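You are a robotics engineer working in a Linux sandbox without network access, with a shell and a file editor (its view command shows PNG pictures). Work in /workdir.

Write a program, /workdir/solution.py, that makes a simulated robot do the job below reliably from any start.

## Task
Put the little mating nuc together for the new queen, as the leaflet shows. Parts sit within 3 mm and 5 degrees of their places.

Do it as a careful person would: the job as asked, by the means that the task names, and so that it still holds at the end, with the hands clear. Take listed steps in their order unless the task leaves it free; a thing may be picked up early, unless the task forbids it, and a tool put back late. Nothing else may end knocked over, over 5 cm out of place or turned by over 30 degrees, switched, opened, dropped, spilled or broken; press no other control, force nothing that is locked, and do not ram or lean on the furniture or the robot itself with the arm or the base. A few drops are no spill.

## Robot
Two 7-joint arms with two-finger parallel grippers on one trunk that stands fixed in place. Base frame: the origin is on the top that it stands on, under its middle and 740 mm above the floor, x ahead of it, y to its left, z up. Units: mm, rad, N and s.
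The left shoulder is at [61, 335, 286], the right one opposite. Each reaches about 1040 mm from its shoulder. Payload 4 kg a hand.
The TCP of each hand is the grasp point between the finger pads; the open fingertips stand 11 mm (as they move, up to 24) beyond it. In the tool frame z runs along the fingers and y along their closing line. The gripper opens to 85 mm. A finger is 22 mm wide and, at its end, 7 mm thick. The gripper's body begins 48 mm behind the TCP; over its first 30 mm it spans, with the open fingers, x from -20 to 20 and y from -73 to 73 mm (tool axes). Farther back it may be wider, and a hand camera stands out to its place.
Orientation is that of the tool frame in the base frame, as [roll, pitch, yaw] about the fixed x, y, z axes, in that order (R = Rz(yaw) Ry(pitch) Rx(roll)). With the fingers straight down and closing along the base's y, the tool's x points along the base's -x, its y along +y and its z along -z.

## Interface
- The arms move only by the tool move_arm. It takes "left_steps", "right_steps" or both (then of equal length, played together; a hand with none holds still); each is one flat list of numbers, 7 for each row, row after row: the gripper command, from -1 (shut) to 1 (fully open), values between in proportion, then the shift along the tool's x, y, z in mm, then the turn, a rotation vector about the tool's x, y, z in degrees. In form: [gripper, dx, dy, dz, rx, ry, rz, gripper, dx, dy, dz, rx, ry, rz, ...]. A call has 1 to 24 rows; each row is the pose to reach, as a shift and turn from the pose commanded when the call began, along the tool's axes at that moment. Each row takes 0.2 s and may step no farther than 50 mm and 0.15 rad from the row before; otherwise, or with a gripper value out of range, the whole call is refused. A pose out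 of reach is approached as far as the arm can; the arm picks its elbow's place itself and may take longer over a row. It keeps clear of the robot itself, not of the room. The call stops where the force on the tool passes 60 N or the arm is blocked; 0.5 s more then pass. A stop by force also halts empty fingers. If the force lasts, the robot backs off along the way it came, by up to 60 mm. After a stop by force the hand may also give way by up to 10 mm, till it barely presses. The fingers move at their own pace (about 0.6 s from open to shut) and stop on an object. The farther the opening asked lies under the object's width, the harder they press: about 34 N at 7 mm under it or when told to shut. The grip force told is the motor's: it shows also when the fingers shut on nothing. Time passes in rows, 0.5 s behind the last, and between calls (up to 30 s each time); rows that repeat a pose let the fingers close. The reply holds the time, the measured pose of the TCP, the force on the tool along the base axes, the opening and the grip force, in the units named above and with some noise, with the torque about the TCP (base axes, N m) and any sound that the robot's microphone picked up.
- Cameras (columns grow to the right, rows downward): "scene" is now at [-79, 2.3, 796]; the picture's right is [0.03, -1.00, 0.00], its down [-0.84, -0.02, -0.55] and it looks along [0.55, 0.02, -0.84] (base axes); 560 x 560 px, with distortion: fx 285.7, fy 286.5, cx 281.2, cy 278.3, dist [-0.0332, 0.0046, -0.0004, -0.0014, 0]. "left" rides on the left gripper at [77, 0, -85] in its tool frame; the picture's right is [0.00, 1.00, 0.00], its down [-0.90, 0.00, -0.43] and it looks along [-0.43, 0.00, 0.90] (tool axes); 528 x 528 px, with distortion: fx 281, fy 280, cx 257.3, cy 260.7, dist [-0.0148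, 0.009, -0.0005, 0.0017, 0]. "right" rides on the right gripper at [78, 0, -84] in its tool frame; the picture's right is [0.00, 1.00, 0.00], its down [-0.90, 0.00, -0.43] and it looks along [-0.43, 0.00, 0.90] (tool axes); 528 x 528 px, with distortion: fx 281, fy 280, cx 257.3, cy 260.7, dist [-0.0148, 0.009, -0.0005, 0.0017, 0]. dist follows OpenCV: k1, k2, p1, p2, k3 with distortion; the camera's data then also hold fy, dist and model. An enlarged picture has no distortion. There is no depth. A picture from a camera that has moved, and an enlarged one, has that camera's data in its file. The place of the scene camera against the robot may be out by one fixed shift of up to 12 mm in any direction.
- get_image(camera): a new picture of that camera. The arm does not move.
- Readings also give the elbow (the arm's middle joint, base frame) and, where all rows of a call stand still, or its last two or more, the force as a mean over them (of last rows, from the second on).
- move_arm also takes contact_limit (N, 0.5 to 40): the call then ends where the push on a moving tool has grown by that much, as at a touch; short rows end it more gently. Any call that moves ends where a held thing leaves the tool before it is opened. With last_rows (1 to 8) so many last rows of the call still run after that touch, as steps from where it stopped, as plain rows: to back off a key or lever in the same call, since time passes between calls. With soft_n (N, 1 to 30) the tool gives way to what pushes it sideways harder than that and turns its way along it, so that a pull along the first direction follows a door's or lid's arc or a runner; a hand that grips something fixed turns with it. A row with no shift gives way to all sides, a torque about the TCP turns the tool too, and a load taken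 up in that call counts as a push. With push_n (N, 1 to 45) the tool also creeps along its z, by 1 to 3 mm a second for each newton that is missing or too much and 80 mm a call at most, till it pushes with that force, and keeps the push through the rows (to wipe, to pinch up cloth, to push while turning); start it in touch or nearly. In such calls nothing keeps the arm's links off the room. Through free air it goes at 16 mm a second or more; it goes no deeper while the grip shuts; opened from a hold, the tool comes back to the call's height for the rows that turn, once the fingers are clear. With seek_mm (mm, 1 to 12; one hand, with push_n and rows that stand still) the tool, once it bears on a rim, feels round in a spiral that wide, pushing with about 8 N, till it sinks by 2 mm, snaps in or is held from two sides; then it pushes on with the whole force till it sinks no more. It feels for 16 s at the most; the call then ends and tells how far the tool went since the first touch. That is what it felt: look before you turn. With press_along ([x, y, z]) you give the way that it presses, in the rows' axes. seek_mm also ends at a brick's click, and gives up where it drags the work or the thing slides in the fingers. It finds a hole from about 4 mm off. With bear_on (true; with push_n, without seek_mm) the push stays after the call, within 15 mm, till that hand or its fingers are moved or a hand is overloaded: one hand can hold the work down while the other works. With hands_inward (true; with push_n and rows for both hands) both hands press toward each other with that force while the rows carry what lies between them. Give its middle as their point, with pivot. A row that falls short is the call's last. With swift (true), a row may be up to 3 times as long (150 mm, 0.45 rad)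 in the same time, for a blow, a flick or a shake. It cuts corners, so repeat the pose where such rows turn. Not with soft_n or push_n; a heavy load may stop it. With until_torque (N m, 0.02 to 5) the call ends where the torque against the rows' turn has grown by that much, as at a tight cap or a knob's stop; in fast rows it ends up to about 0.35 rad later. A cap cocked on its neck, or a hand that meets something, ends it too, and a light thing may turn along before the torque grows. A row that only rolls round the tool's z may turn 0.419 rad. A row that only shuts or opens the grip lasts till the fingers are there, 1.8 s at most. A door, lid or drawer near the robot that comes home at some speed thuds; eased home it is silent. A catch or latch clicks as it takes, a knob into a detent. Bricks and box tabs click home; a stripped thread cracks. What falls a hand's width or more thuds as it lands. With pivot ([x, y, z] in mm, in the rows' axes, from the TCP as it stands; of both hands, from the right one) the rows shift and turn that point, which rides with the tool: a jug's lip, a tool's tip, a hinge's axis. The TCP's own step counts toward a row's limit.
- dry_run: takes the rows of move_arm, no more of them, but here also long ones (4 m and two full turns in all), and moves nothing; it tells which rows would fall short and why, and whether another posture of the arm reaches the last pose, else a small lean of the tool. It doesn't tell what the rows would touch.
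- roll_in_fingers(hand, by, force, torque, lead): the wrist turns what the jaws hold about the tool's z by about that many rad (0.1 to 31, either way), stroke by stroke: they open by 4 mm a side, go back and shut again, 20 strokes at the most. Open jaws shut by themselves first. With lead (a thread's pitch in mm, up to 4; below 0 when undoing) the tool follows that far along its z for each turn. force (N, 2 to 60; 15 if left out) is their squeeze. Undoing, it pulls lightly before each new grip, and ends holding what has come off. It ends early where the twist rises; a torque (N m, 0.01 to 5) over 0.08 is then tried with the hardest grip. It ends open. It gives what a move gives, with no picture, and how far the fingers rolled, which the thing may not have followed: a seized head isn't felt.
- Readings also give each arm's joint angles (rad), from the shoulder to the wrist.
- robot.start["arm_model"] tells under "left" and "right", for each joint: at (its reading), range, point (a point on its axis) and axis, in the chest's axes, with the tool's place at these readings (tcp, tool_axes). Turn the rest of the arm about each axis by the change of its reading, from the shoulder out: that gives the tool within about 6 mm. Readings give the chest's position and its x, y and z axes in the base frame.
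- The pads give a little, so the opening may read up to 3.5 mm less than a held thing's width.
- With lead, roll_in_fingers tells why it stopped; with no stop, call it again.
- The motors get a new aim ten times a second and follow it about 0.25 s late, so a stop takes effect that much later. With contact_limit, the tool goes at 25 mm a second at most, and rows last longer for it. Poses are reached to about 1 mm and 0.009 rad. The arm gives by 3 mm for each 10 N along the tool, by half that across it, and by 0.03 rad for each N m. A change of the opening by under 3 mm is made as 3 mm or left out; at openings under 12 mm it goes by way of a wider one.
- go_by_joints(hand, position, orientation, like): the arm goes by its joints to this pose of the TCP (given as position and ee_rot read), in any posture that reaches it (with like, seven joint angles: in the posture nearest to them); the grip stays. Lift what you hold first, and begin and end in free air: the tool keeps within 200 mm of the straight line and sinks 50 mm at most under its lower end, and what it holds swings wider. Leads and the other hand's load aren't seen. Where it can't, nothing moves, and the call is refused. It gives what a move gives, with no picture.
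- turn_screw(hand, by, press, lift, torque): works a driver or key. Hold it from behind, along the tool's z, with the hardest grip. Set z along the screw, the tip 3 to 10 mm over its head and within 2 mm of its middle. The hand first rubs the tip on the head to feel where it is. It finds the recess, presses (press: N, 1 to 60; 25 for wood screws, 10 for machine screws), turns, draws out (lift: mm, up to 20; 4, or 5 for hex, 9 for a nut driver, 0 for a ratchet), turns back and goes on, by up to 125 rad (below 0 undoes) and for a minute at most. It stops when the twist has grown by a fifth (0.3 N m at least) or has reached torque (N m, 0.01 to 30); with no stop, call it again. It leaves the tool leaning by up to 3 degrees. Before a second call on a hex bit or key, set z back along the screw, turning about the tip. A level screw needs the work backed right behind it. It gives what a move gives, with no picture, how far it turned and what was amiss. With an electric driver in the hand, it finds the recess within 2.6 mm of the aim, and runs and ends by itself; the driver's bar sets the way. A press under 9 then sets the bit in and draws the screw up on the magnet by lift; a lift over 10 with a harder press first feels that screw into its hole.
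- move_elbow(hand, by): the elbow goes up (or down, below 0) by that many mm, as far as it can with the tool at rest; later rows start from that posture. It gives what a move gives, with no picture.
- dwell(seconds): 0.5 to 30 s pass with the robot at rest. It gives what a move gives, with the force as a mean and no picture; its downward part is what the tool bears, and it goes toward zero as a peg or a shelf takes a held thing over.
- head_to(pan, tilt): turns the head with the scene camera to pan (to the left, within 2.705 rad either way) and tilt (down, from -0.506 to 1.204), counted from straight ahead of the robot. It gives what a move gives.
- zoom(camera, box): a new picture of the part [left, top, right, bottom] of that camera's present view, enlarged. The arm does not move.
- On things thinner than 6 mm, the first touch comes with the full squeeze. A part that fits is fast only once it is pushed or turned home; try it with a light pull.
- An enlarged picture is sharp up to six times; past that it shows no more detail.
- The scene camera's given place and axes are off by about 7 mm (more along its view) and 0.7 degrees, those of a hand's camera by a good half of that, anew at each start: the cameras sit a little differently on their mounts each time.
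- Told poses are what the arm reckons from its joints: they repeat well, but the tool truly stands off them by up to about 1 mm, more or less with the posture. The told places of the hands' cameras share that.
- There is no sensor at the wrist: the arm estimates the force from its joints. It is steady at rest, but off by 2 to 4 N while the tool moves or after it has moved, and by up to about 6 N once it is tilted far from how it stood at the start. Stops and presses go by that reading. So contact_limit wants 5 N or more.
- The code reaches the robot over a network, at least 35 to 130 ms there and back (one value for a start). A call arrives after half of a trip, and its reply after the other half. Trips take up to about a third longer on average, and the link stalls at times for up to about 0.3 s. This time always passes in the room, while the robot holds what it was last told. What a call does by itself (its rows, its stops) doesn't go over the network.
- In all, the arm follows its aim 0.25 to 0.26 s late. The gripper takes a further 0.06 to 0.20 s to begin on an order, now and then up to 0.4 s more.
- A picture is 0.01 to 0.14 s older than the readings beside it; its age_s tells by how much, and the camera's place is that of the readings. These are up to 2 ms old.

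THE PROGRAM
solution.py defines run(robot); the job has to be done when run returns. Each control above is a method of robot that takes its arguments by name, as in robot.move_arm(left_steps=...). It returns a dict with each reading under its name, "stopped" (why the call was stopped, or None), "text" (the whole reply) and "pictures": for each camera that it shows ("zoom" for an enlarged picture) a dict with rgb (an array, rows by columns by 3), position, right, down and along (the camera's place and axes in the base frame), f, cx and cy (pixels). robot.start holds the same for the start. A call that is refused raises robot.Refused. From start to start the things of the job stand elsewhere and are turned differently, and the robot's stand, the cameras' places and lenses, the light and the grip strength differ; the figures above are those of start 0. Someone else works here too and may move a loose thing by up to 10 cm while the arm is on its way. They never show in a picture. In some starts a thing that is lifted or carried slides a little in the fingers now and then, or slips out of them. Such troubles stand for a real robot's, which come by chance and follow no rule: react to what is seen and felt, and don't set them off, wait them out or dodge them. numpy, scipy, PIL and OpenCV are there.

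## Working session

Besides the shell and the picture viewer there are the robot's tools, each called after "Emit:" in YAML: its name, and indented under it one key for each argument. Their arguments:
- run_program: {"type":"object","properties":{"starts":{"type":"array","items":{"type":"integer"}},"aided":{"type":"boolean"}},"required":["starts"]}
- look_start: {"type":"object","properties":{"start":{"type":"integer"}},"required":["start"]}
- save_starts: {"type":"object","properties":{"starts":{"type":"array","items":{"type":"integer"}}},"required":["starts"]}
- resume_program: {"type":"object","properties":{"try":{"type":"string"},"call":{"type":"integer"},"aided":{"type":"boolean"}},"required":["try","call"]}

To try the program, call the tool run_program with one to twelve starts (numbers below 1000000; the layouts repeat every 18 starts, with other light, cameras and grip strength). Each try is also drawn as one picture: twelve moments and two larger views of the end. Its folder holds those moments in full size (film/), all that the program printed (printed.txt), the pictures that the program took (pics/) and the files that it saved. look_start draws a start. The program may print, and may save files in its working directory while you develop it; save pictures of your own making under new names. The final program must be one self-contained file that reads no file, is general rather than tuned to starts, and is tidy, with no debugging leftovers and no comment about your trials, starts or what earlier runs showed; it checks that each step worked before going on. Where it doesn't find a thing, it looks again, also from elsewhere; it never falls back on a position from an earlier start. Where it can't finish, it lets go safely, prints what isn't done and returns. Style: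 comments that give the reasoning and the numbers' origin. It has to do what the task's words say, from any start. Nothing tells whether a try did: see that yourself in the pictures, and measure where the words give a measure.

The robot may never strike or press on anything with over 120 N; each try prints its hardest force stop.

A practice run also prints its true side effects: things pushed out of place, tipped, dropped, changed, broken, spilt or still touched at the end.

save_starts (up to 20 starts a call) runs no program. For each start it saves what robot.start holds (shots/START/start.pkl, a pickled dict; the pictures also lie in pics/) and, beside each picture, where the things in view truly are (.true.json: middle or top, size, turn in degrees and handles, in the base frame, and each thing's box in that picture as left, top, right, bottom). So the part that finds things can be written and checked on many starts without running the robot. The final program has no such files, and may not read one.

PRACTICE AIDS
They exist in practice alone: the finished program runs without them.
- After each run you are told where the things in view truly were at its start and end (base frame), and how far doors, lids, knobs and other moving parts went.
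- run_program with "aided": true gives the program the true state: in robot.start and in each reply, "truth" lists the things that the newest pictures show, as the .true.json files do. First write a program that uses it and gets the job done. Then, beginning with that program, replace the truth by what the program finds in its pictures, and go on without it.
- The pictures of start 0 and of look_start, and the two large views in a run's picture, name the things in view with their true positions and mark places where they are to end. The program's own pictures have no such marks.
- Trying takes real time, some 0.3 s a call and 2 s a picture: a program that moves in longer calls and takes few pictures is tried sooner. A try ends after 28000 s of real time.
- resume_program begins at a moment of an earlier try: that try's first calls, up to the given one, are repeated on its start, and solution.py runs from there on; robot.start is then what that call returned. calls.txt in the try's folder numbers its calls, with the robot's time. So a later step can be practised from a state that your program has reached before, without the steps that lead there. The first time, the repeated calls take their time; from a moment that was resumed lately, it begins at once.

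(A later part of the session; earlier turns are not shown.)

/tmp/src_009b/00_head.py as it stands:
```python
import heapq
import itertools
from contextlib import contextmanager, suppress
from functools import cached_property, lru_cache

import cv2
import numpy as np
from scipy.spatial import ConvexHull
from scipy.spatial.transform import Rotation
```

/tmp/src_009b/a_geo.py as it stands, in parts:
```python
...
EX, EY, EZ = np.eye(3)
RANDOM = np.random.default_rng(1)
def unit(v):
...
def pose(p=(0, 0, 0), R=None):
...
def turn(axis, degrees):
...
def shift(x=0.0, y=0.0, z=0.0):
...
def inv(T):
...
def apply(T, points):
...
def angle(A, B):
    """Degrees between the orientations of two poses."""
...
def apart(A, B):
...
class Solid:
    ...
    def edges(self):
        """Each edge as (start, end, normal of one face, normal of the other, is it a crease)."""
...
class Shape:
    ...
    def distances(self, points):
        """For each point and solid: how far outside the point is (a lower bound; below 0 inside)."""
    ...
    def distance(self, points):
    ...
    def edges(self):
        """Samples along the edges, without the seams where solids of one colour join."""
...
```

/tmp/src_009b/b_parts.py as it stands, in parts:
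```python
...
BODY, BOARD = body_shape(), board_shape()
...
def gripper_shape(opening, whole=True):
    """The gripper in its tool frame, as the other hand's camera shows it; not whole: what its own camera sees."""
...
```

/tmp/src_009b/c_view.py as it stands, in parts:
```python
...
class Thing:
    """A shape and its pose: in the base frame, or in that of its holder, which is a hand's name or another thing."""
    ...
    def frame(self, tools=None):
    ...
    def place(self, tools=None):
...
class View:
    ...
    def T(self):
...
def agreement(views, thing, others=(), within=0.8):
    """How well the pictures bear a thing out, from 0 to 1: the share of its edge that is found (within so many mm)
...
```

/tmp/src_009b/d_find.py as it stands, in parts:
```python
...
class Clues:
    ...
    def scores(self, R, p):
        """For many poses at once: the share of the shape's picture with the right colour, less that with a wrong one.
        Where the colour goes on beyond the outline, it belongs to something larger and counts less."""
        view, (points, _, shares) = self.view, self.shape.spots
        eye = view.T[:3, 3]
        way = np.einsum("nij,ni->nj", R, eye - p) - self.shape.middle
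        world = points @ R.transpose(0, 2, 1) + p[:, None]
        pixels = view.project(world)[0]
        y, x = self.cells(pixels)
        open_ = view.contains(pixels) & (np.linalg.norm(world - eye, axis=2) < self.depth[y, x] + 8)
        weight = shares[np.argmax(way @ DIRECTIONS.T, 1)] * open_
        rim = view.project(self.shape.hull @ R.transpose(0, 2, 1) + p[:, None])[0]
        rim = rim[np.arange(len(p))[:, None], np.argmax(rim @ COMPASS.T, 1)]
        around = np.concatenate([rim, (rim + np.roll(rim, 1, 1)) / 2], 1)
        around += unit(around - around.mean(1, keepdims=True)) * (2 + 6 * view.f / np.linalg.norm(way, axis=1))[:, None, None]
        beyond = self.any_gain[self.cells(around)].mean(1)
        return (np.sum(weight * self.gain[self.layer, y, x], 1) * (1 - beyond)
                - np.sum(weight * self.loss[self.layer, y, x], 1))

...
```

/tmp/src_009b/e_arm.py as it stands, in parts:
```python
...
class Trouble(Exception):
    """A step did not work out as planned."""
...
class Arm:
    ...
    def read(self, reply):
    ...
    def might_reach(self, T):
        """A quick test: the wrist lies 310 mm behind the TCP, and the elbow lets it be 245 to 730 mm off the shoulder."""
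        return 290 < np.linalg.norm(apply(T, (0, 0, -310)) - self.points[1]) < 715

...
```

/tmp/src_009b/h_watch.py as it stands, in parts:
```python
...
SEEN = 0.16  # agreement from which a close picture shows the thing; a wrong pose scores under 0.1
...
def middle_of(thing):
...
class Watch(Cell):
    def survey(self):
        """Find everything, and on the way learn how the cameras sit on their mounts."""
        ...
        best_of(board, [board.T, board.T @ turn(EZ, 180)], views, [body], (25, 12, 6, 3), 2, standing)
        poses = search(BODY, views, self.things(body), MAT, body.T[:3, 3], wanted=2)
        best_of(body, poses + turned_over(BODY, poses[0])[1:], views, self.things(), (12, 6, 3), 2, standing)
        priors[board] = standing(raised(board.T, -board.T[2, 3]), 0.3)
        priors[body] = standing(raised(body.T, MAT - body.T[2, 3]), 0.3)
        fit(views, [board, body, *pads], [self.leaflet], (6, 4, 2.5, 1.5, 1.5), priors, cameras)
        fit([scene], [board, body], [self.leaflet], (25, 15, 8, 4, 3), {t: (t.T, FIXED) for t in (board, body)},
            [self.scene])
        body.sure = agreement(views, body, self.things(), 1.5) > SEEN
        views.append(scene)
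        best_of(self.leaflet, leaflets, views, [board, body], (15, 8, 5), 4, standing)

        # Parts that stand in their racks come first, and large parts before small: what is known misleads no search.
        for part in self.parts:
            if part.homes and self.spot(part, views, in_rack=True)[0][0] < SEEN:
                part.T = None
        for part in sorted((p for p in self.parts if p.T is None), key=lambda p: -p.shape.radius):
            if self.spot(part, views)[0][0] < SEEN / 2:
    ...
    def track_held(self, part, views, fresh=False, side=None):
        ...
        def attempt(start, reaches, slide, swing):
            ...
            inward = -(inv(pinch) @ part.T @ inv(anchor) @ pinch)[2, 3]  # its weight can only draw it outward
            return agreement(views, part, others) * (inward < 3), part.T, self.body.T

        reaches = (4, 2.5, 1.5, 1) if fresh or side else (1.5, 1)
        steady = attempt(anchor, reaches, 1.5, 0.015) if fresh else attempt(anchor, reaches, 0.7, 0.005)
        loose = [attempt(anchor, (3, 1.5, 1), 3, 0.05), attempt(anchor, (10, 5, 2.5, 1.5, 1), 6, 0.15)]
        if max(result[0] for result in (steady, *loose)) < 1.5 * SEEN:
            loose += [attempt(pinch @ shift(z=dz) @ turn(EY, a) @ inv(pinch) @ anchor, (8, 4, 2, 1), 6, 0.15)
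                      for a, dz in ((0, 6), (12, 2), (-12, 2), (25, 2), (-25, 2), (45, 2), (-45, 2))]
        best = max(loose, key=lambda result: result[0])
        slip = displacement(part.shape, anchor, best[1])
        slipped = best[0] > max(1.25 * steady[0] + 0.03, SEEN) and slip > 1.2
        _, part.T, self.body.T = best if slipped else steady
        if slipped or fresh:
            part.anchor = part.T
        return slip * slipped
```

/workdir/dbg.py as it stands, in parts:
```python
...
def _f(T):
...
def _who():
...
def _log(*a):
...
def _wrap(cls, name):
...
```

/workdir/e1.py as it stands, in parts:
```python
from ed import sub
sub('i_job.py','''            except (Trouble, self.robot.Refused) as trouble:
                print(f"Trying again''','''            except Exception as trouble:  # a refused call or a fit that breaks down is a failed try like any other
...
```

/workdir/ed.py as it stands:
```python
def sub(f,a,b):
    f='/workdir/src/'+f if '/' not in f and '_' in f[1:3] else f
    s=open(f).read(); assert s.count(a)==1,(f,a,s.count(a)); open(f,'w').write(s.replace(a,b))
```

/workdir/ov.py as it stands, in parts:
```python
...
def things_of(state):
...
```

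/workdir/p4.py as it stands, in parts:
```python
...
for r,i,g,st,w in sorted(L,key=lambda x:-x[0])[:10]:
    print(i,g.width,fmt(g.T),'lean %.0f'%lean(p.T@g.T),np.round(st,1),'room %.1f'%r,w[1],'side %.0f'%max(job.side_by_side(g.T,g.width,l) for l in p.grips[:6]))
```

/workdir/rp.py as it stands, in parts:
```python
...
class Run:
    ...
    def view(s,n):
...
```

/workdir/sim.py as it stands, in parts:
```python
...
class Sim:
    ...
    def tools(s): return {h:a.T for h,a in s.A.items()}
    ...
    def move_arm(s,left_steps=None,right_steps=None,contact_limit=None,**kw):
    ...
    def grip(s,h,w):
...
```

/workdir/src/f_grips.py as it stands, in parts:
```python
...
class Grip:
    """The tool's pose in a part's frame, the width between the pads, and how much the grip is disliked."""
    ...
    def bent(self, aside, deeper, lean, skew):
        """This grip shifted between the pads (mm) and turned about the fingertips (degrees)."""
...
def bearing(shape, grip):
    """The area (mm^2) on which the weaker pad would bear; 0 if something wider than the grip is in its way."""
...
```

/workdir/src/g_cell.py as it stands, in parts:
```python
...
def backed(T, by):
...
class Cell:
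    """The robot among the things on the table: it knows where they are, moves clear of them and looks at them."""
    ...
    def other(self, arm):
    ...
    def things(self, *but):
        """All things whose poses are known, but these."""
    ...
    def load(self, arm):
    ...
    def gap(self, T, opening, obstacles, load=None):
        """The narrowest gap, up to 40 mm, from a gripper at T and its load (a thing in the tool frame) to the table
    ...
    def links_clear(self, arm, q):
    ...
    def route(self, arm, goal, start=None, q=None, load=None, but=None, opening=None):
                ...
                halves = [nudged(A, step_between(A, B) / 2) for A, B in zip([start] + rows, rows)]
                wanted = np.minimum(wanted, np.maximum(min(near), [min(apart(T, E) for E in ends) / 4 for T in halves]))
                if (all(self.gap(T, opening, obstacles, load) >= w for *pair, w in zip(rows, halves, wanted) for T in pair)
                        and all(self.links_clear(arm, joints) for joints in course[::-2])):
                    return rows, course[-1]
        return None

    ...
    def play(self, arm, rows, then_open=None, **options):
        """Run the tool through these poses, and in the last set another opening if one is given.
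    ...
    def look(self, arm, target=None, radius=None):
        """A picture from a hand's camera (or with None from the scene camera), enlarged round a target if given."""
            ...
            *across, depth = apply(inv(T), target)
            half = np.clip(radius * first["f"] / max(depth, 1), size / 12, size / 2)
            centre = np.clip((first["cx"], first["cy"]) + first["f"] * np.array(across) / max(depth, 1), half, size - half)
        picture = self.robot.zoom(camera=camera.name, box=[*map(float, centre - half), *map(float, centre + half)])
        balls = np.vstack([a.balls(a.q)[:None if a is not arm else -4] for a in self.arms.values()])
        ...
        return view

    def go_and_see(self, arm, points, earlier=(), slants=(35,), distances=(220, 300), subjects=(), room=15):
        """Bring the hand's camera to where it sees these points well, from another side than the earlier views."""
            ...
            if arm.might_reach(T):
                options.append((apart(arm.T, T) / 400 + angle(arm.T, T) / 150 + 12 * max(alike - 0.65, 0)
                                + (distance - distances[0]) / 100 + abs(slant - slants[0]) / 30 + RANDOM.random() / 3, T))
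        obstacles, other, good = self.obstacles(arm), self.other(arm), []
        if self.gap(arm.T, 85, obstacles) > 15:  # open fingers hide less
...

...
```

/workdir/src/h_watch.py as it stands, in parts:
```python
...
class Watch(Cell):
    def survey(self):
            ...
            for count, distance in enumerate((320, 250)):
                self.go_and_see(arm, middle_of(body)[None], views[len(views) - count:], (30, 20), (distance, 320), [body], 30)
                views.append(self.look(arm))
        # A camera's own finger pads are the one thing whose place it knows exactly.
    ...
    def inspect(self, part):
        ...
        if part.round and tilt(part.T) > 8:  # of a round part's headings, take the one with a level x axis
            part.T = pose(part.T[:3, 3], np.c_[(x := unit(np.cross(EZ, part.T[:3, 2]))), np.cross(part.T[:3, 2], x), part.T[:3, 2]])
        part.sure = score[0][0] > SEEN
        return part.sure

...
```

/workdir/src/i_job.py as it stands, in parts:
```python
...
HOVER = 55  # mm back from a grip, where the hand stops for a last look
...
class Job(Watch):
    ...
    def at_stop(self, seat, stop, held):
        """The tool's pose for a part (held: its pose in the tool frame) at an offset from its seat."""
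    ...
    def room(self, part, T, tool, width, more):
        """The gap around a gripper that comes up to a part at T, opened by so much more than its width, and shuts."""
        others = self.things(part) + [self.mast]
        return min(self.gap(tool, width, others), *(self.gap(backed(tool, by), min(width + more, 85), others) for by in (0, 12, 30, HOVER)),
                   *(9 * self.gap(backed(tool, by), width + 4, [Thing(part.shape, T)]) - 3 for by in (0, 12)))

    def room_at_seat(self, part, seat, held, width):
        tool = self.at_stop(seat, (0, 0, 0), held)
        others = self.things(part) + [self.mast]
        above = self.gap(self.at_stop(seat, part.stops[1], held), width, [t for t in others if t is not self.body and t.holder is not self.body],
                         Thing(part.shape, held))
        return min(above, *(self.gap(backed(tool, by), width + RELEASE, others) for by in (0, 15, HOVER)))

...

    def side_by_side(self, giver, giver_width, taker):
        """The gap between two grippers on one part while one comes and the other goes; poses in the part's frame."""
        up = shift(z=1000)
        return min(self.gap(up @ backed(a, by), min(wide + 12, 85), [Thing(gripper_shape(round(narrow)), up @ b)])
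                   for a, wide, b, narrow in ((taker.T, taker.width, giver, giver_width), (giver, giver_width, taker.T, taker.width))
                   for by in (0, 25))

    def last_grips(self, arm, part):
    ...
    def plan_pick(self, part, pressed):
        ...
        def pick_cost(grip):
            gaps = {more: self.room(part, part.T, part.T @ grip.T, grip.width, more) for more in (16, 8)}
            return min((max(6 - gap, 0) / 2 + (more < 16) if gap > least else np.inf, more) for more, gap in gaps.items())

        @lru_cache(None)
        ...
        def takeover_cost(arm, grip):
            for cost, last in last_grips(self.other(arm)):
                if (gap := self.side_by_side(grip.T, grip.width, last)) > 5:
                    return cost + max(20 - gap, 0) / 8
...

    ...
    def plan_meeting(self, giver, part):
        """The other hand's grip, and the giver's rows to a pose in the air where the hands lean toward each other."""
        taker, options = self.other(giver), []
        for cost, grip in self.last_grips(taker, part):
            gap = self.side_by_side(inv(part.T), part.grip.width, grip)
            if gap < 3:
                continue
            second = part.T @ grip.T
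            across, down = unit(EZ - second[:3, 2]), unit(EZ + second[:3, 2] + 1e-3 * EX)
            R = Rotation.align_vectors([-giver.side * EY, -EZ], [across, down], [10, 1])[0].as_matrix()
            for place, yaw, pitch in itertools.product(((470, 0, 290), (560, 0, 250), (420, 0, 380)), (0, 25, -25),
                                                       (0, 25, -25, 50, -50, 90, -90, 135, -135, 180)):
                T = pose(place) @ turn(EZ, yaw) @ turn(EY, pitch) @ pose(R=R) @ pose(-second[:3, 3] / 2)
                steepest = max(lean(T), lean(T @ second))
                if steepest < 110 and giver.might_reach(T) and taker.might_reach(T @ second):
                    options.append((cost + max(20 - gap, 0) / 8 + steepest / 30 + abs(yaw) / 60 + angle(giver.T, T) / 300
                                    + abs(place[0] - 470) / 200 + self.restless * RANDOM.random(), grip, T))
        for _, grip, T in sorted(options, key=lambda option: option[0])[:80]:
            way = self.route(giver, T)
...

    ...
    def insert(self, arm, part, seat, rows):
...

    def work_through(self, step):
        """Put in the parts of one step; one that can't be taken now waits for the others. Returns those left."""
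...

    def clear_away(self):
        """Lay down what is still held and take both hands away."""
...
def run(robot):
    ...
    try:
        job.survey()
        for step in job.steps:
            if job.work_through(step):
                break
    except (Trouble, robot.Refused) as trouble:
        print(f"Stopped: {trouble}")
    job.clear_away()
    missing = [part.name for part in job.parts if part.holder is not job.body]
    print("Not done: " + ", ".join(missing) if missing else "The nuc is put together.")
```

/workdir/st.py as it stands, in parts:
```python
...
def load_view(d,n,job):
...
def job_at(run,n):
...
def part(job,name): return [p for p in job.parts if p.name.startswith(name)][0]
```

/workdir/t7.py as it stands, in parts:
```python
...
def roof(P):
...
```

```bash
cd /workdir && cat > /tmp/e3.py <<'EOF'
import sys; sys.path.insert(0,'/workdir')
from ed import sub
s=open('/workdir/src/00_head.py').read()
open('/workdir/src/00_head.py','w').write('''"""Put the mating nuc together in the leaflet's order: body, queen excluder, feeder, three comb frames, the two slides,
crown board, cork and cell plug, roof.

Every thing is modelled as a few convex solids. It is found in the pictures by its colours, and placed by fitting the
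model's edges to the pictures' edges. The fits have a millimetre of play or less, so a carried part and the nuc are
measured in the same pictures, and the part is lowered by feel. A part that lies awkwardly is passed from hand to hand.
After any trouble the part and the nuc are sought anew, and the step begins again from where they are then.
"""
'''+s)
sub('d_find.py','''        around += unit(around - around.mean(1, keepdims=True)) * (2 + 6 * view.f / np.linalg.norm(way, axis=1))[:, None, None]
''','''        margin = 2 + 6 * view.f / np.linalg.norm(way, axis=1)  # 6 mm, and 2 pixels for the blur
        around += unit(around - around.mean(1, keepdims=True)) * margin[:, None, None]
''')
sub('e_arm.py','''"""A quick test: the wrist lies 310 mm behind the TCP, and the elbow lets it be 245 to 730 mm off the shoulder."""''',
 '''"""A quick test. By the arm model, the wrist lies 310 mm behind the TCP and 245 to 730 mm off the shoulder."""''')
sub('g_cell.py','''                wanted = np.minimum(wanted, np.maximum(min(near), [min(apart(T, E) for E in ends) / 4 for T in halves]))
                if (all(self.gap(T, opening, obstacles, load) >= w for *pair, w in zip(rows, halves, wanted) for T in pair)
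                        and all(self.links_clear(arm, joints) for joints in course[::-2])):
''','''                wanted = np.minimum(wanted, np.maximum(min(near), [min(apart(T, E) for E in ends) / 4 for T in halves]))
                checks = [*zip(rows, wanted), *zip(halves, wanted)]
                if (all(self.gap(T, opening, obstacles, load) >= least for T, least in checks)
                        and all(self.links_clear(arm, joints) for joints in course[::-2])):
''')
sub('g_cell.py','''            half = np.clip(radius * first["f"] / max(depth, 1), size / 12, size / 2)
            centre = np.clip((first["cx"], first["cy"]) + first["f"] * np.array(across) / max(depth, 1), half, size - half)
''','''            scale = first["f"] / max(depth, 1)
            half = np.clip(radius * scale, size / 12, size / 2)  # six times enlarged is the most that shows more
            centre = np.clip((first["cx"], first["cy"]) + scale * np.array(across), half, size - half)
''')
sub('g_cell.py','''                options.append((apart(arm.T, T) / 400 + angle(arm.T, T) / 150 + 12 * max(alike - 0.65, 0)
                                + (distance - distances[0]) / 100 + abs(slant - slants[0]) / 30 + RANDOM.random() / 3, T))
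''','''                effort = apart(arm.T, T) / 400 + angle(arm.T, T) / 150 + RANDOM.random() / 3
                loss = 12 * max(alike - 0.65, 0) + (distance - distances[0]) / 100 + abs(slant - slants[0]) / 30
                options.append((effort + loss, T))
''')
sub('h_watch.py','''                self.go_and_see(arm, middle_of(body)[None], views[len(views) - count:], (30, 20), (distance, 320), [body], 30)
''','''                earlier = views[len(views) - count:]
                self.go_and_see(arm, middle_of(body)[None], earlier, (30, 20), (distance, 320), [body], room=30)
''')
sub('h_watch.py','''            part.T = pose(part.T[:3, 3], np.c_[(x := unit(np.cross(EZ, part.T[:3, 2]))), np.cross(part.T[:3, 2], x), part.T[:3, 2]])
''','''            axis = part.T[:3, 2]
            level = unit(np.cross(EZ, axis))
            part.T = pose(part.T[:3, 3], np.c_[level, np.cross(axis, level), axis])
''')
sub('i_job.py','''        others = self.things(part) + [self.mast]
        return min(self.gap(tool, width, others), *(self.gap(backed(tool, by), min(width + more, 85), others) for by in (0, 12, 30, HOVER)),
                   *(9 * self.gap(backed(tool, by), width + 4, [Thing(part.shape, T)]) - 3 for by in (0, 12)))
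''','''        others = self.things(part) + [self.mast]
        coming = [self.gap(backed(tool, by), min(width + more, 85), others) for by in (0, 12, 30, HOVER)]
        # The part itself only has to pass between jaws that are open by 2 mm a side, so its gap is scaled up.
        own = [9 * self.gap(backed(tool, by), width + 4, [Thing(part.shape, T)]) - 3 for by in (0, 12)]
        return min(self.gap(tool, width, others), *coming, *own)
''')
sub('i_job.py','''        tool = self.at_stop(seat, (0, 0, 0), held)
        others = self.things(part) + [self.mast]
        above = self.gap(self.at_stop(seat, part.stops[1], held), width, [t for t in others if t is not self.body and t.holder is not self.body],
                         Thing(part.shape, held))
''','''        """The gap around the gripper as it lets go at the seat and leaves, and around the part just above the nuc."""
        tool = self.at_stop(seat, (0, 0, 0), held)
        others, loose = self.things(part) + [self.mast], self.things(part, self.body) + [self.mast]
        above = self.gap(self.at_stop(seat, part.stops[1], held), width, loose, Thing(part.shape, held))
''')
sub('i_job.py','''    def side_by_side(self, giver, giver_width, taker):
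        """The gap between two grippers on one part while one comes and the other goes; poses in the part's frame."""
        up = shift(z=1000)
        return min(self.gap(up @ backed(a, by), min(wide + 12, 85), [Thing(gripper_shape(round(narrow)), up @ b)])
                   for a, wide, b, narrow in ((taker.T, taker.width, giver, giver_width), (giver, giver_width, taker.T, taker.width))
                   for by in (0, 25))
''','''    def side_by_side(self, first, second):
        """The gap between the grippers of two grips on one part, while one comes and the other goes."""
        up = shift(z=1000)  # away from the table
        return min(self.gap(up @ backed(moving.T, by), min(moving.width + 12, 85),
                            [Thing(gripper_shape(round(still.width)), up @ still.T)])
                   for moving, still in ((first, second), (second, first)) for by in (0, 25))
''')
sub('i_job.py','self.side_by_side(grip.T, grip.width, last)','self.side_by_side(grip, last)')
sub('i_job.py','self.side_by_side(inv(part.T), part.grip.width, grip)','self.side_by_side(Grip(inv(part.T), part.grip.width, 0), grip)')
sub('i_job.py','''            gaps = {more: self.room(part, part.T, part.T @ grip.T, grip.width, more) for more in (16, 8)}
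            return min((max(6 - gap, 0) / 2 + (more < 16) if gap > least else np.inf, more) for more, gap in gaps.items())
''','''            """The cost of the tight room, and by how much the jaws open beyond the width: 16 mm, or else 8."""
            gaps = [(self.room(part, part.T, part.T @ grip.T, grip.width, more), more) for more in (16, 8)]
            return min((max(6 - gap, 0) / 2 + (more < 16) if gap > least else np.inf, more) for gap, more in gaps)
''')
sub('i_job.py','''                    options.append((cost + max(20 - gap, 0) / 8 + steepest / 30 + abs(yaw) / 60 + angle(giver.T, T) / 300
                                    + abs(place[0] - 470) / 200 + self.restless * RANDOM.random(), grip, T))
''','''                    effort = steepest / 30 + abs(yaw) / 60 + angle(giver.T, T) / 300 + abs(place[0] - 470) / 200
                    options.append((cost + max(20 - gap, 0) / 8 + effort + self.restless * RANDOM.random(), grip, T))
''')
s=open('/workdir/src/h_watch.py').read()
open('/workdir/src/h_watch.py','w').write(s.rstrip('\n')+'\n\n\n')
EOF
python /tmp/e3.py; awk 'length>120{print FILENAME":"FNR": "$0}' src/*.py; sed -i 's/job.side_by_side(g.T,g.width,l)/job.side_by_side(g,l)/' p4.py; python -c "import pyflakes" 2>&1; python -c "import pycodestyle" 2>&1
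```

```text
Traceback (most recent call last):
  File "<string>", line 1, in <module>
    import pyflakes
ModuleNotFoundError: No module named 'pyflakes'
Traceback (most recent call last):
  File "<string>", line 1, in <module>
    import pycodestyle
ModuleNotFoundError: No module named 'pycodestyle'
```

```bash
cd /workdir && grep -H "not where" runs/00[6-9]*/printed.txt; grep -h "best board/leaflet" runs/009_*/log.txt | awk '{print $4,$5}' | paste - - - - | head -12; ls runs/009_start18 | grep -v "^[vs][0-9]" | head -20; sed -n 1,12p runs/009_start18/calls.txt
```

```text
0.17 0.12	0.61 0.61	0.21 0.11	0.66 0.65
0.15 0.10	0.62 0.62	0.18 0.08	0.64 0.64
0.18 0.13	0.61 0.60	0.20 0.11	0.68 0.68
0.08 0.07	0.54 0.54	0.17 0.10	0.69 0.69
0.18 0.13	0.58 0.57	0.22 0.10	0.60 0.60
0.15 0.11	0.54 0.52	0.19 0.11	0.56 0.56
0.16 0.11	0.40 0.39	0.16 0.07	0.60 0.60
0.13 0.10	0.60 0.59	0.13 0.06	0.53 0.52
0.15 0.10	0.53 0.53	0.13 0.08	0.60 0.60
0.14 0.11	0.59 0.59	0.15 0.10	0.66 0.66
0.14 0.10	0.55 0.55	0.18 0.10	0.58 0.58
calls.txt
film
film.png
log.txt
moves.pk
pics
printed.txt
solution.py
survey.pk
1 0.8 s move_arm
2 2.0 s move_arm
3 3.2 s move_arm
4 3.3 s dry_run
5 7.9 s move_arm
6 12.5 s move_arm
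7 14.2 s move_arm
8 14.3 s zoom
9 15.1 s zoom
10 16.7 s dry_run
11 21.3 s move_arm
12 25.9 s move_arm
```

```bash
cd /workdir && grep -c "" runs/009_*/printed.txt | head -0; grep -H "Trying" runs/009_*/printed.txt | grep -v "start2[02]" | cut -c1-140; for r in runs/009_*; do python - $r <<'EOF'
import sys,re
L=open(sys.argv[1]+'/log.txt').read().split('==== install ')
print(sys.argv[1][-2:],[b.split('\n')[0][:8] for b in L[1:] if 'inspect<find' in b or 'find<install' in b])
EOF
done
```

```text
runs/009_start25/printed.txt:Trying again: there is no way to take the vent slide and put it in
runs/009_start26/printed.txt:Trying again: the left hand got no proper grip on the feeder
runs/009_start26/printed.txt:Trying again: the cell plug may not sit right
runs/009_start29/printed.txt:Trying again: it found no way there; nothing moved
runs/009_start31/printed.txt:Trying again: the entrance slide has left the fingers
runs/009_start32/printed.txt:Trying again: the comb frame has left the fingers
runs/009_start32/printed.txt:Trying again: the roof has left the fingers
runs/009_start34/printed.txt:Trying again: the entrance slide can't be put in as it was held
18 ['vent sli', 'entrance']
20 ['vent sli']
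22 ['comb fra', 'vent sli', 'entrance', 'vent sli', 'vent sli', 'vent sli', 'vent sli', 'vent sli', 'vent sli']
23 ['vent sli', 'entrance']
24 ['vent sli', 'entrance']
25 ['vent sli', 'vent sli']
26 ['feeder', 'vent sli', 'entrance', 'cell plu']
29 ['vent sli', 'entrance']
31 ['feeder', 'vent sli', 'entrance', 'entrance']
32 ['comb fra', 'entrance', 'roof']
34 ['vent sli', 'entrance', 'entrance']
```

```bash
cd /workdir && python lg.py 009_start26 1-2 24 | cut -c1-230
```

```text
feeder
== plan feeder left w 12 28 cost 0.0 (0.0 0.0 83.5|180.0 0.0 0.0) lean 0 0.1s
#57 t117 l travel n=10 err [-0.1 -1.1 0.3] 0.25 F [-0.8 -0.3 1.5] o28.4  v18l 0.46 d1.4 (166.1 -130.3 8.8|0.0 0.2 126.6) inbody (-324.5 55.2 -0.8|0.0 0.2 81.7)
#59 t118 l close_on n=2 err [ 0.3 -0.3 -0.7] 0.17 F [0.3 1. 1.5] o28.4 
#60 t120 l feel_to n=5 err [0.2 0.6 0.7] 0.00 F [0.3 1.1 2.6] o28.4 
#61 t121 l jaws n=1 err [-0.4 0.1 0. ] 0.00 F [0.2 2.2 2. ] o2.8 
#62 t122 l jaws n=1 err [0. 0. 0.] 0.00 F [0.2 1.6 1.8] o28.0 
#63 t123 l close_on n=3 err [ 0.1 -0.7 0.3] 0.17 F [-0.1 1.9 0. ] o28.0 
!!!! Trouble('the left hand got no proper grip on the feeder')

feeder
 QDIFF  v19r v20r
 best feeder inspect 0.60 0.19 0.16 0.00 (126.8 -162.0 9.9|0.2 0.1 126.8)
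 best feeder inspect 0.62 0.60 0.00 0.00 (126.8 -162.0 9.9|-0.1 -0.1 -53.3)
== plan feeder left w 12 28 cost 0.0 (0.0 0.0 83.5|180.0 0.0 180.0) lean 0 0.2s
 DRY left hand would fall short: row 8, 9, 10, 11, 12, 13, 14, 15, 16 (row 8: joint 6, 7 at its end (1 is at the shoulder); short by 12.0 mm and 1.414 rad; another posture of the arm reaches the last pose)
#75 t150 l travel n=47 err [-0.1 -0.2 0.6] 0.33 F [-0.5 0. 1.2] o28.0  v21l 0.50 d0.3 (126.8 -162.0 9.6|-0.1 -0.2 -53.3) inbody (-374.8 60.6 0.0|-0.1 -0.3 -98.3)
#77 t151 l close_on n=2 err [ 0. 0.2 -0.3] 0.39 F [-1.3 1.7 2.4] o28.0 
#78 t153 l feel_to n=5 err [0.5 0.4 0.1] 0.00 F [-0.1 1.2 2.1] o28.0 
#79 t154 l jaws n=1 err [ 0. -0.1 -0.2] 0.31 F [-0.2 0.6 1.9] o12.0 
#80 t155 l feel_to n=4 err [-0.2 -0.7 0.8] 0.11 F [-0.3 0.5 0. ] o12.0 
#81 t156 l travel n=1 err [-0.5 0.5 -0.1] 0.00 F [ 0.9 1.7 -0.9] o12.0  v22l 0.49 d0.9 slid (-0.6 -0.0 0.3|-0.0 0.0 -0.1) inbody (-374.2 60.5 24.4|-0.1 -0.3 -98.4)
 DRY left hand would fall short: row 14, 15, 16, 17, 18, 19, 20 (row 14: joint 6, 7 at its end (1 is at the shoulder); short by 9.0 mm and 2.112 rad; another posture of the arm reaches the last pose)
```

```bash
cd /workdir && python - <<'EOF'
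import glob,re,collections
D=collections.defaultdict(list); E=collections.defaultdict(list)
for f in sorted(glob.glob('runs/009_*/log.txt')):
    last=''
    for l in open(f):
        if ' view ' in l: last=l.split()[-1]
        m=re.match(r' +track ([a-z ]+) ([\d.]+) d[\d.]+.*slid',l)
        if m: (D if last in('pick','hand_over') else E)[m[1]].append(float(m[2]))
for k in D: print(k,sorted(D[k])[:6],'| later',sorted(E[k])[:8],len(E[k]))
EOF
```

```text
queen excluder [0.39, 0.41, 0.41, 0.42, 0.43, 0.44] | later [0.27, 0.3, 0.31, 0.32, 0.32, 0.32, 0.33, 0.34] 55
feeder [0.45, 0.49, 0.49, 0.51, 0.52, 0.57] | later [0.07, 0.13, 0.14, 0.16, 0.2, 0.2, 0.2, 0.26] 46
comb frame [0.36, 0.36, 0.43, 0.45, 0.47, 0.47] | later [0.08, 0.09, 0.11, 0.12, 0.12, 0.14, 0.17, 0.22] 133
vent slide [0.1, 0.24, 0.33, 0.35, 0.35, 0.39] | later [0.15, 0.17, 0.17, 0.17, 0.19, 0.2, 0.21, 0.22] 38
entrance slide [0.42, 0.46, 0.49, 0.5, 0.5, 0.5] | later [0.17, 0.2, 0.2, 0.21, 0.22, 0.24, 0.25, 0.3] 42
crown board [0.69, 0.71, 0.71, 0.72, 0.72, 0.72] | later [0.48, 0.49, 0.51, 0.51, 0.52, 0.52, 0.53, 0.53] 27
cork [0.35, 0.38, 0.4, 0.42, 0.43, 0.46] | later [0.31, 0.35, 0.36, 0.37, 0.37, 0.38, 0.39, 0.41] 27
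cell plug [0.08, 0.13, 0.23, 0.23, 0.24, 0.27] | later [0.14, 0.16, 0.16, 0.18, 0.18, 0.19, 0.22, 0.22] 31
roof [0.49, 0.49, 0.5, 0.52, 0.52, 0.53] | later [0.39, 0.39, 0.4, 0.4, 0.4, 0.41, 0.41, 0.42] 48
```

```bash
cd /workdir && cat > /tmp/e4.py <<'EOF'
import sys; sys.path.insert(0,'/workdir')
from ed import sub
sub('h_watch.py','''                      for a, dz in ((0, 6), (12, 2), (-12, 2), (25, 2), (-25, 2), (45, 2), (-45, 2))]
''','''                      for a, dz in ((0, 6), (12, 2), (-12, 2), (25, 2), (-25, 2), (45, 2), (-45, 2))]
        if fresh and not part.round:  # it may have been moved along the pads while the hand came down
            others_grips = [part.grip.bent(aside, 0, 0, 0) for aside in (-45, -30, -15, 15, 30, 45)]
            loose += [attempt(inv(g.T), (8, 4, 2, 1), 6, 0.05) for g in others_grips if bearing(part.shape, g) > 20]
'''.replace('others_grips','shifted'))
sub('i_job.py','''            for place, yaw, pitch in itertools.product(((470, 0, 290), (560, 0, 250), (420, 0, 380)), (0, 25, -25),
                                                       (0, 25, -25, 50, -50, 90, -90, 135, -135, 180)):
                T = pose(place) @ turn(EZ, yaw) @ turn(EY, pitch) @ pose(R=R) @ pose(-second[:3, 3] / 2)
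''','''            for (place, risk), yaw, pitch in itertools.product(places, (0, 25, -25),
                                                               (0, 25, -25, 50, -50, 90, -90, 135, -135, 180)):
                T = pose(place) @ turn(EZ, yaw) @ turn(EY, pitch) @ pose(R=R) @ pose(-second[:3, 3] / 2)
''')
sub('i_job.py','''angle(giver.T, T) / 300 + abs(place[0] - 470) / 200''','''angle(giver.T, T) / 300 + risk''')
sub('i_job.py','''        taker, options = self.other(giver), []
''','''        taker, options = self.other(giver), []
        # Both arms reach these places. One beside the nuc is better, for what falls into the nuc is hard to get out.
        places = np.array([(x, y, z) for x, z in ((380, 270), (470, 270), (560, 250), (420, 380)) for y in (0, 150, -150)])
        beside = BODY.distance(apply(inv(self.body.T), places) * (1, 1, 0))
        places = list(zip(places, np.clip(80 - beside, 0, 80) / 30 + (places[:, 2] + np.abs(places[:, 1]) / 2) / 200))
'''.replace('''        places = np.array([(x, y, z) for x, z in ((380, 270), (470, 270), (560, 250), (420, 380)) for y in (0, 150, -150)])
''','''        places = np.array([(x, y, z) for x, z in ((380, 270), (470, 270), (560, 250), (420, 380))
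                           for y in (0, 150, -150)])
'''))
sub('i_job.py','''        for _, grip, T in sorted(options, key=lambda option: option[0])[:80]:''','''        for _, grip, T in sorted(options, key=lambda option: option[0])[:200]:''')
sub('i_job.py','''    def work_through(self, step):''','''    def get_bearings(self):
        """Survey the table, anew if that goes wrong; tells whether it worked."""
        for _ in range(3):
            for thing in (self.board, self.leaflet, self.body, *self.parts):
                thing.T = None
            try:
                self.survey()
                return True
            except Exception as trouble:
                print(f"Looking again: {trouble}")
        return False

    def work_through(self, step):''')
sub('i_job.py','''    try:
        job.survey()
        for step in job.steps:
            if job.work_through(step):
                break
    except (Trouble, robot.Refused) as trouble:
        print(f"Stopped: {trouble}")
    job.clear_away()''','''    if job.get_bearings():
        for step in job.steps:
            if job.work_through(step):  # a part is left out, and the next step would shut it out for good
                break
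    job.clear_away()''')
sub('h_watch.py','''        body.sure = agreement(views, body, self.things(), 1.5) > SEEN
''','''        if agreement(views, board, self.things(), 2) < SEEN / 2:
            raise Trouble("the board with the parts was not made out")
        body.sure = agreement(views, body, self.things(), 1.5) > SEEN
''')
EOF
python /tmp/e4.py; awk 'length>120{print FILENAME":"FNR": "$0}' src/*.py
export OMP_NUM_THREADS=1 OPENBLAS_NUM_THREADS=1; cat > p9.py <<'EOF'
from st import *
from ov import things_of
for run in sorted(glob.glob('runs/00[89]_*')):
    if not os.path.exists(run+'/survey.pk'): continue
    r=run[5:]; job,v=job_at(r,3); st,m=pickle.load(open(run+'/survey.pk','rb'))
    V=[load_view(run,n,job) for n in range(3,9)]
    for name,(mm,c) in m.items():
        cam=job.scene if name=='scene' else job.arms[name].camera; cam.mount,cam.cast=mm,c
    L=things_of(st)[:3]; print(r,'%.2f'%agreement(V,L[0],L,2),end='; ')
EOF
python p9.py
```

```text
008_start0 0.17; 008_start1 0.19; 008_start11 0.21; 008_start13 0.22; 008_start2 0.21; 008_start3 0.12; 008_start7 0.11; 009_start18 0.22; 009_start20 0.21; 009_start22 0.22; 009_start23 0.19; 009_start24 0.23; 009_start25 0.22; 009_start26 0.20; 009_start29 0.17; 009_start31 0.17; 009_start32 0.19; 009_start34 0.20; 
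```

```bash
cd /workdir && sed -i 's|if agreement(views, board, self.things(), 2) < SEEN / 2:|if agreement(views, board, self.things(), 2) < SEEN / 4:  # its border hardly stands out from the table|' src/h_watch.py && awk 'length>120{print FILENAME":"FNR": "$0}' src/*.py; cat > drop.py <<'EOF'
# ---- practice-only: let some parts fall on the way, to try the recovery
_CAP[0] = 1500; _D = {}
@_wrap(Watch, "survey")
def _survey2(old, self):
    old(self)
    rng = np.random.default_rng(int(self.robot.start["pictures"]["scene"]["rgb"].astype(np.int64).sum() % 1000003))
    kinds = rng.choice(["queen excluder", "feeder", "comb frame", "vent slide", "entrance slide", "crown board", "cork", "cell plug", "roof"], _NDROP, replace=False)
    _D.update({k: int(rng.integers(2, 6)) for k in kinds}); _D["rng"] = rng
    print("drops", {str(k): v for k, v in _D.items() if k != "rng"})
    cv2.imwrite("leaflet.png", Cell.look(self, None, middle_of(self.leaflet), 240).rgb[:, :, ::-1])
@_wrap(Cell, "travel")
def _travel(old, self, arm, goal, rows=None):
    part = self.load(arm)
    if part is not None and part.name in _D and rows is not None and _who().split("<")[0] in ("insert", "hand_over", "set_down"):
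        k = min(_D.pop(part.name), len(rows) - 1)
        self.play(arm, rows[:k])
        _log("   DROP", part.name, _f(inv(self.body.T) @ part.place(self.tools())))
        w = min(arm.opening + 8, 85) / 42.5 - 1
        self.robot.move_arm(**{arm.name + "_steps": [w, 0, 0, 0, 0, 0, 0] * 2})
        self.play(arm, [arm.T])
        rows = rows[k:]
    return old(self, arm, goal, rows)
@_wrap(Job, "work_through")
def _through(old, self, step):
    left = old(self, step)
    if left:
        print("FAILED", [p.name for p in left]); self.clear_away()
    return []
EOF
echo "_NDROP = 3" > nd.py; export OMP_NUM_THREADS=1 OPENBLAS_NUM_THREADS=1; python build.py drop.py nd.py
(timeout 570 python sim.py 9 > /tmp/a1 2>&1 & timeout 570 python p7.py 009_start20 52 3 4 > /tmp/a2 2>&1; wait); cat /tmp/a1 /tmp/a2 | cut -c1-250; python lg.py /tmp/sim2052 0 | grep -v "feel_to" | cut -c1-200
```

```text
2186 lines
=== start 9
survey 37s body True nuc b:0.2 queen:0.6 feede:0.4 comb :0.2 comb :0.5 comb :0.5 vent :0.3 entra:21.1 crown:0.4 cork:0.2 cell :0.3 roof:0.3
   sim: contact nuc body
The queen excluder is in.
   sim: contact nuc body
The feeder is in.
   sim: contact nuc body
The comb frame is in.
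   sim: contact nuc body
The comb frame is in.
   sim: contact nuc body
The comb frame is in.
   sim: contact nuc body
The vent slide is in.
   sim: go_by_joints right [-0.13  0.19  0.13  1.51 -0.02  1.44  0.46]
   sim: contact nuc body
The entrance slide is in.
   sim: contact nuc body
The crown board is in.
   sim: contact crown board
The cork is in.
   sim: contact crown board
The cell plug is in.
   sim: contact nuc body
The roof is in.
The nuc is put together.
END t=404 pics=108 hits=[] queen  0.1, fondan 0.1, comb f 0.2, comb f 1.0, comb f 0.2, crown  0.4, cell p 0.4, feed h 0.5, nuc ro 0.2, entran 0.2, vent s 0.3
cpu 216
   sim: contact nuc body
The vent slide is in.
   sim: contact nuc body
The entrance slide is in.
END t=136 pics=28 hits=[] queen  0.0, feeder 0.0, comb f 0.0, comb f 0.0, comb f 0.0, vent s 0.2, entran 0.3, crown  327.0, cork 238.5, cell p 204.3, roof 278.2
cpu 72 /tmp/sim2052

vent slide v1r v2r v3r
 best vent slide inspect 0.90 0.90 0.61 0.61 (489.1 -82.4 16.5|75.6 18.3 158.9)
 best vent slide inspect 0.90 0.62 0.61 0.12 (489.1 -82.4 16.5|75.6 18.3 158.9)
== no plan 8.4s
== plan vent slide left w 48 64 cost 3.8 (-2.0 18.3 43.8|6.5 -67.7 90.0) lean 38 16.4s
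#9 t19 l travel n=15 err [-0. 0. 0.] 0.02 F [0 0 0] o64.0  v4l 0.88 d0.0 (489.1 -82.4 16.5|75.6 18.3 158.9) inbody (-108.3 -159.2 6.7|75.6 18.1 103.4)
#11 t20 l close_on n=2 err [ 0. -0. 0.] 0.02 F [0 0 0] o64.0 
#13 t22 l jaws n=1 err [0. 0. 0.] 0.00 F [0 0 0] o48.0 
#15 t25 l travel n=2 err [0. 0. 0.] 0.00 F [0 0 0] o48.0  v5l 0.74 d0.2 slid (0.1 -0.1 0.1|-0.0 -0.1 -0.0) inbody (-108.1 -159.2 46.7|75.7 18.1 103.4)
#18 t31 l travel n=25 err [-0.1 0. -0. ] 0.02 F [0 0 0] o48.0  v6l 0.77 d0.1 slid (0.0 -0.1 0.1|-0.0 -0.1 0.0) inbody (44.5 -142.3 202.4|56.0 6.1 -59.5)
#20 t34 r travel n=11 err [-0.1 0. -0.1] 0.02 F [0 0 0] o26.0  v7r 0.75 d0.4 (560.9 53.5 212.3|55.8 5.8 -3.9) inbody (44.7 -142.3 202.4|55.9 6.0 -59.5)
#22 t35 r close_on n=2 err [ 0. -0. -0.] 0.05 F [0 0 0] o26.0 
#24 t38 r jaws n=1 err [0. 0. 0.] 0.00 F [0 0 0] o13.2 
#25 t39 l jaws n=1 err [0. 0. 0.] 0.00 F [0 0 0] o60.0 
#26 t40 l hand_over n=4 err [-0. -0. -0.] 0.00 F [0 0 0] o60.0  v8r 0.75 d0.2 slid (-0.1 -0.0 -0.0|0.0 0.1 0.0) inbody (44.5 -142.2 202.3|55.7 6.0 -59.4)
#29 t45 r travel n=11 err [ 0.1 0.1 -0.1] 0.04 F [0 0 0] o13.2  v9r 0.76 d0.1 slid (-0.2 -0.0 -0.1|0.0 0.1 -0.0) inbody (48.1 -73.3 122.9|0.0 -0.0 -0.0) |b 0.59 d0.3
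 ENTRY vent slide (-0.1 -0.0 0.4|-0.1 -0.0 -0.0)
#39 t55 r jaws<let_go n=1 err [0. 0. 0.] 0.00 F [0 0 0] o19.0 
#40 t57 r let_go n=4 err [-0. 0. 0.] 0.00 F [0 0 0] o85.0  v14r |b 0.56 d0.3 0.71 d0.5 (503.9 96.8 18.0|0.1 -0.1 55.5) inbody (47.9 -70.1 8.3|0.4 -0.0 -0.1)
```

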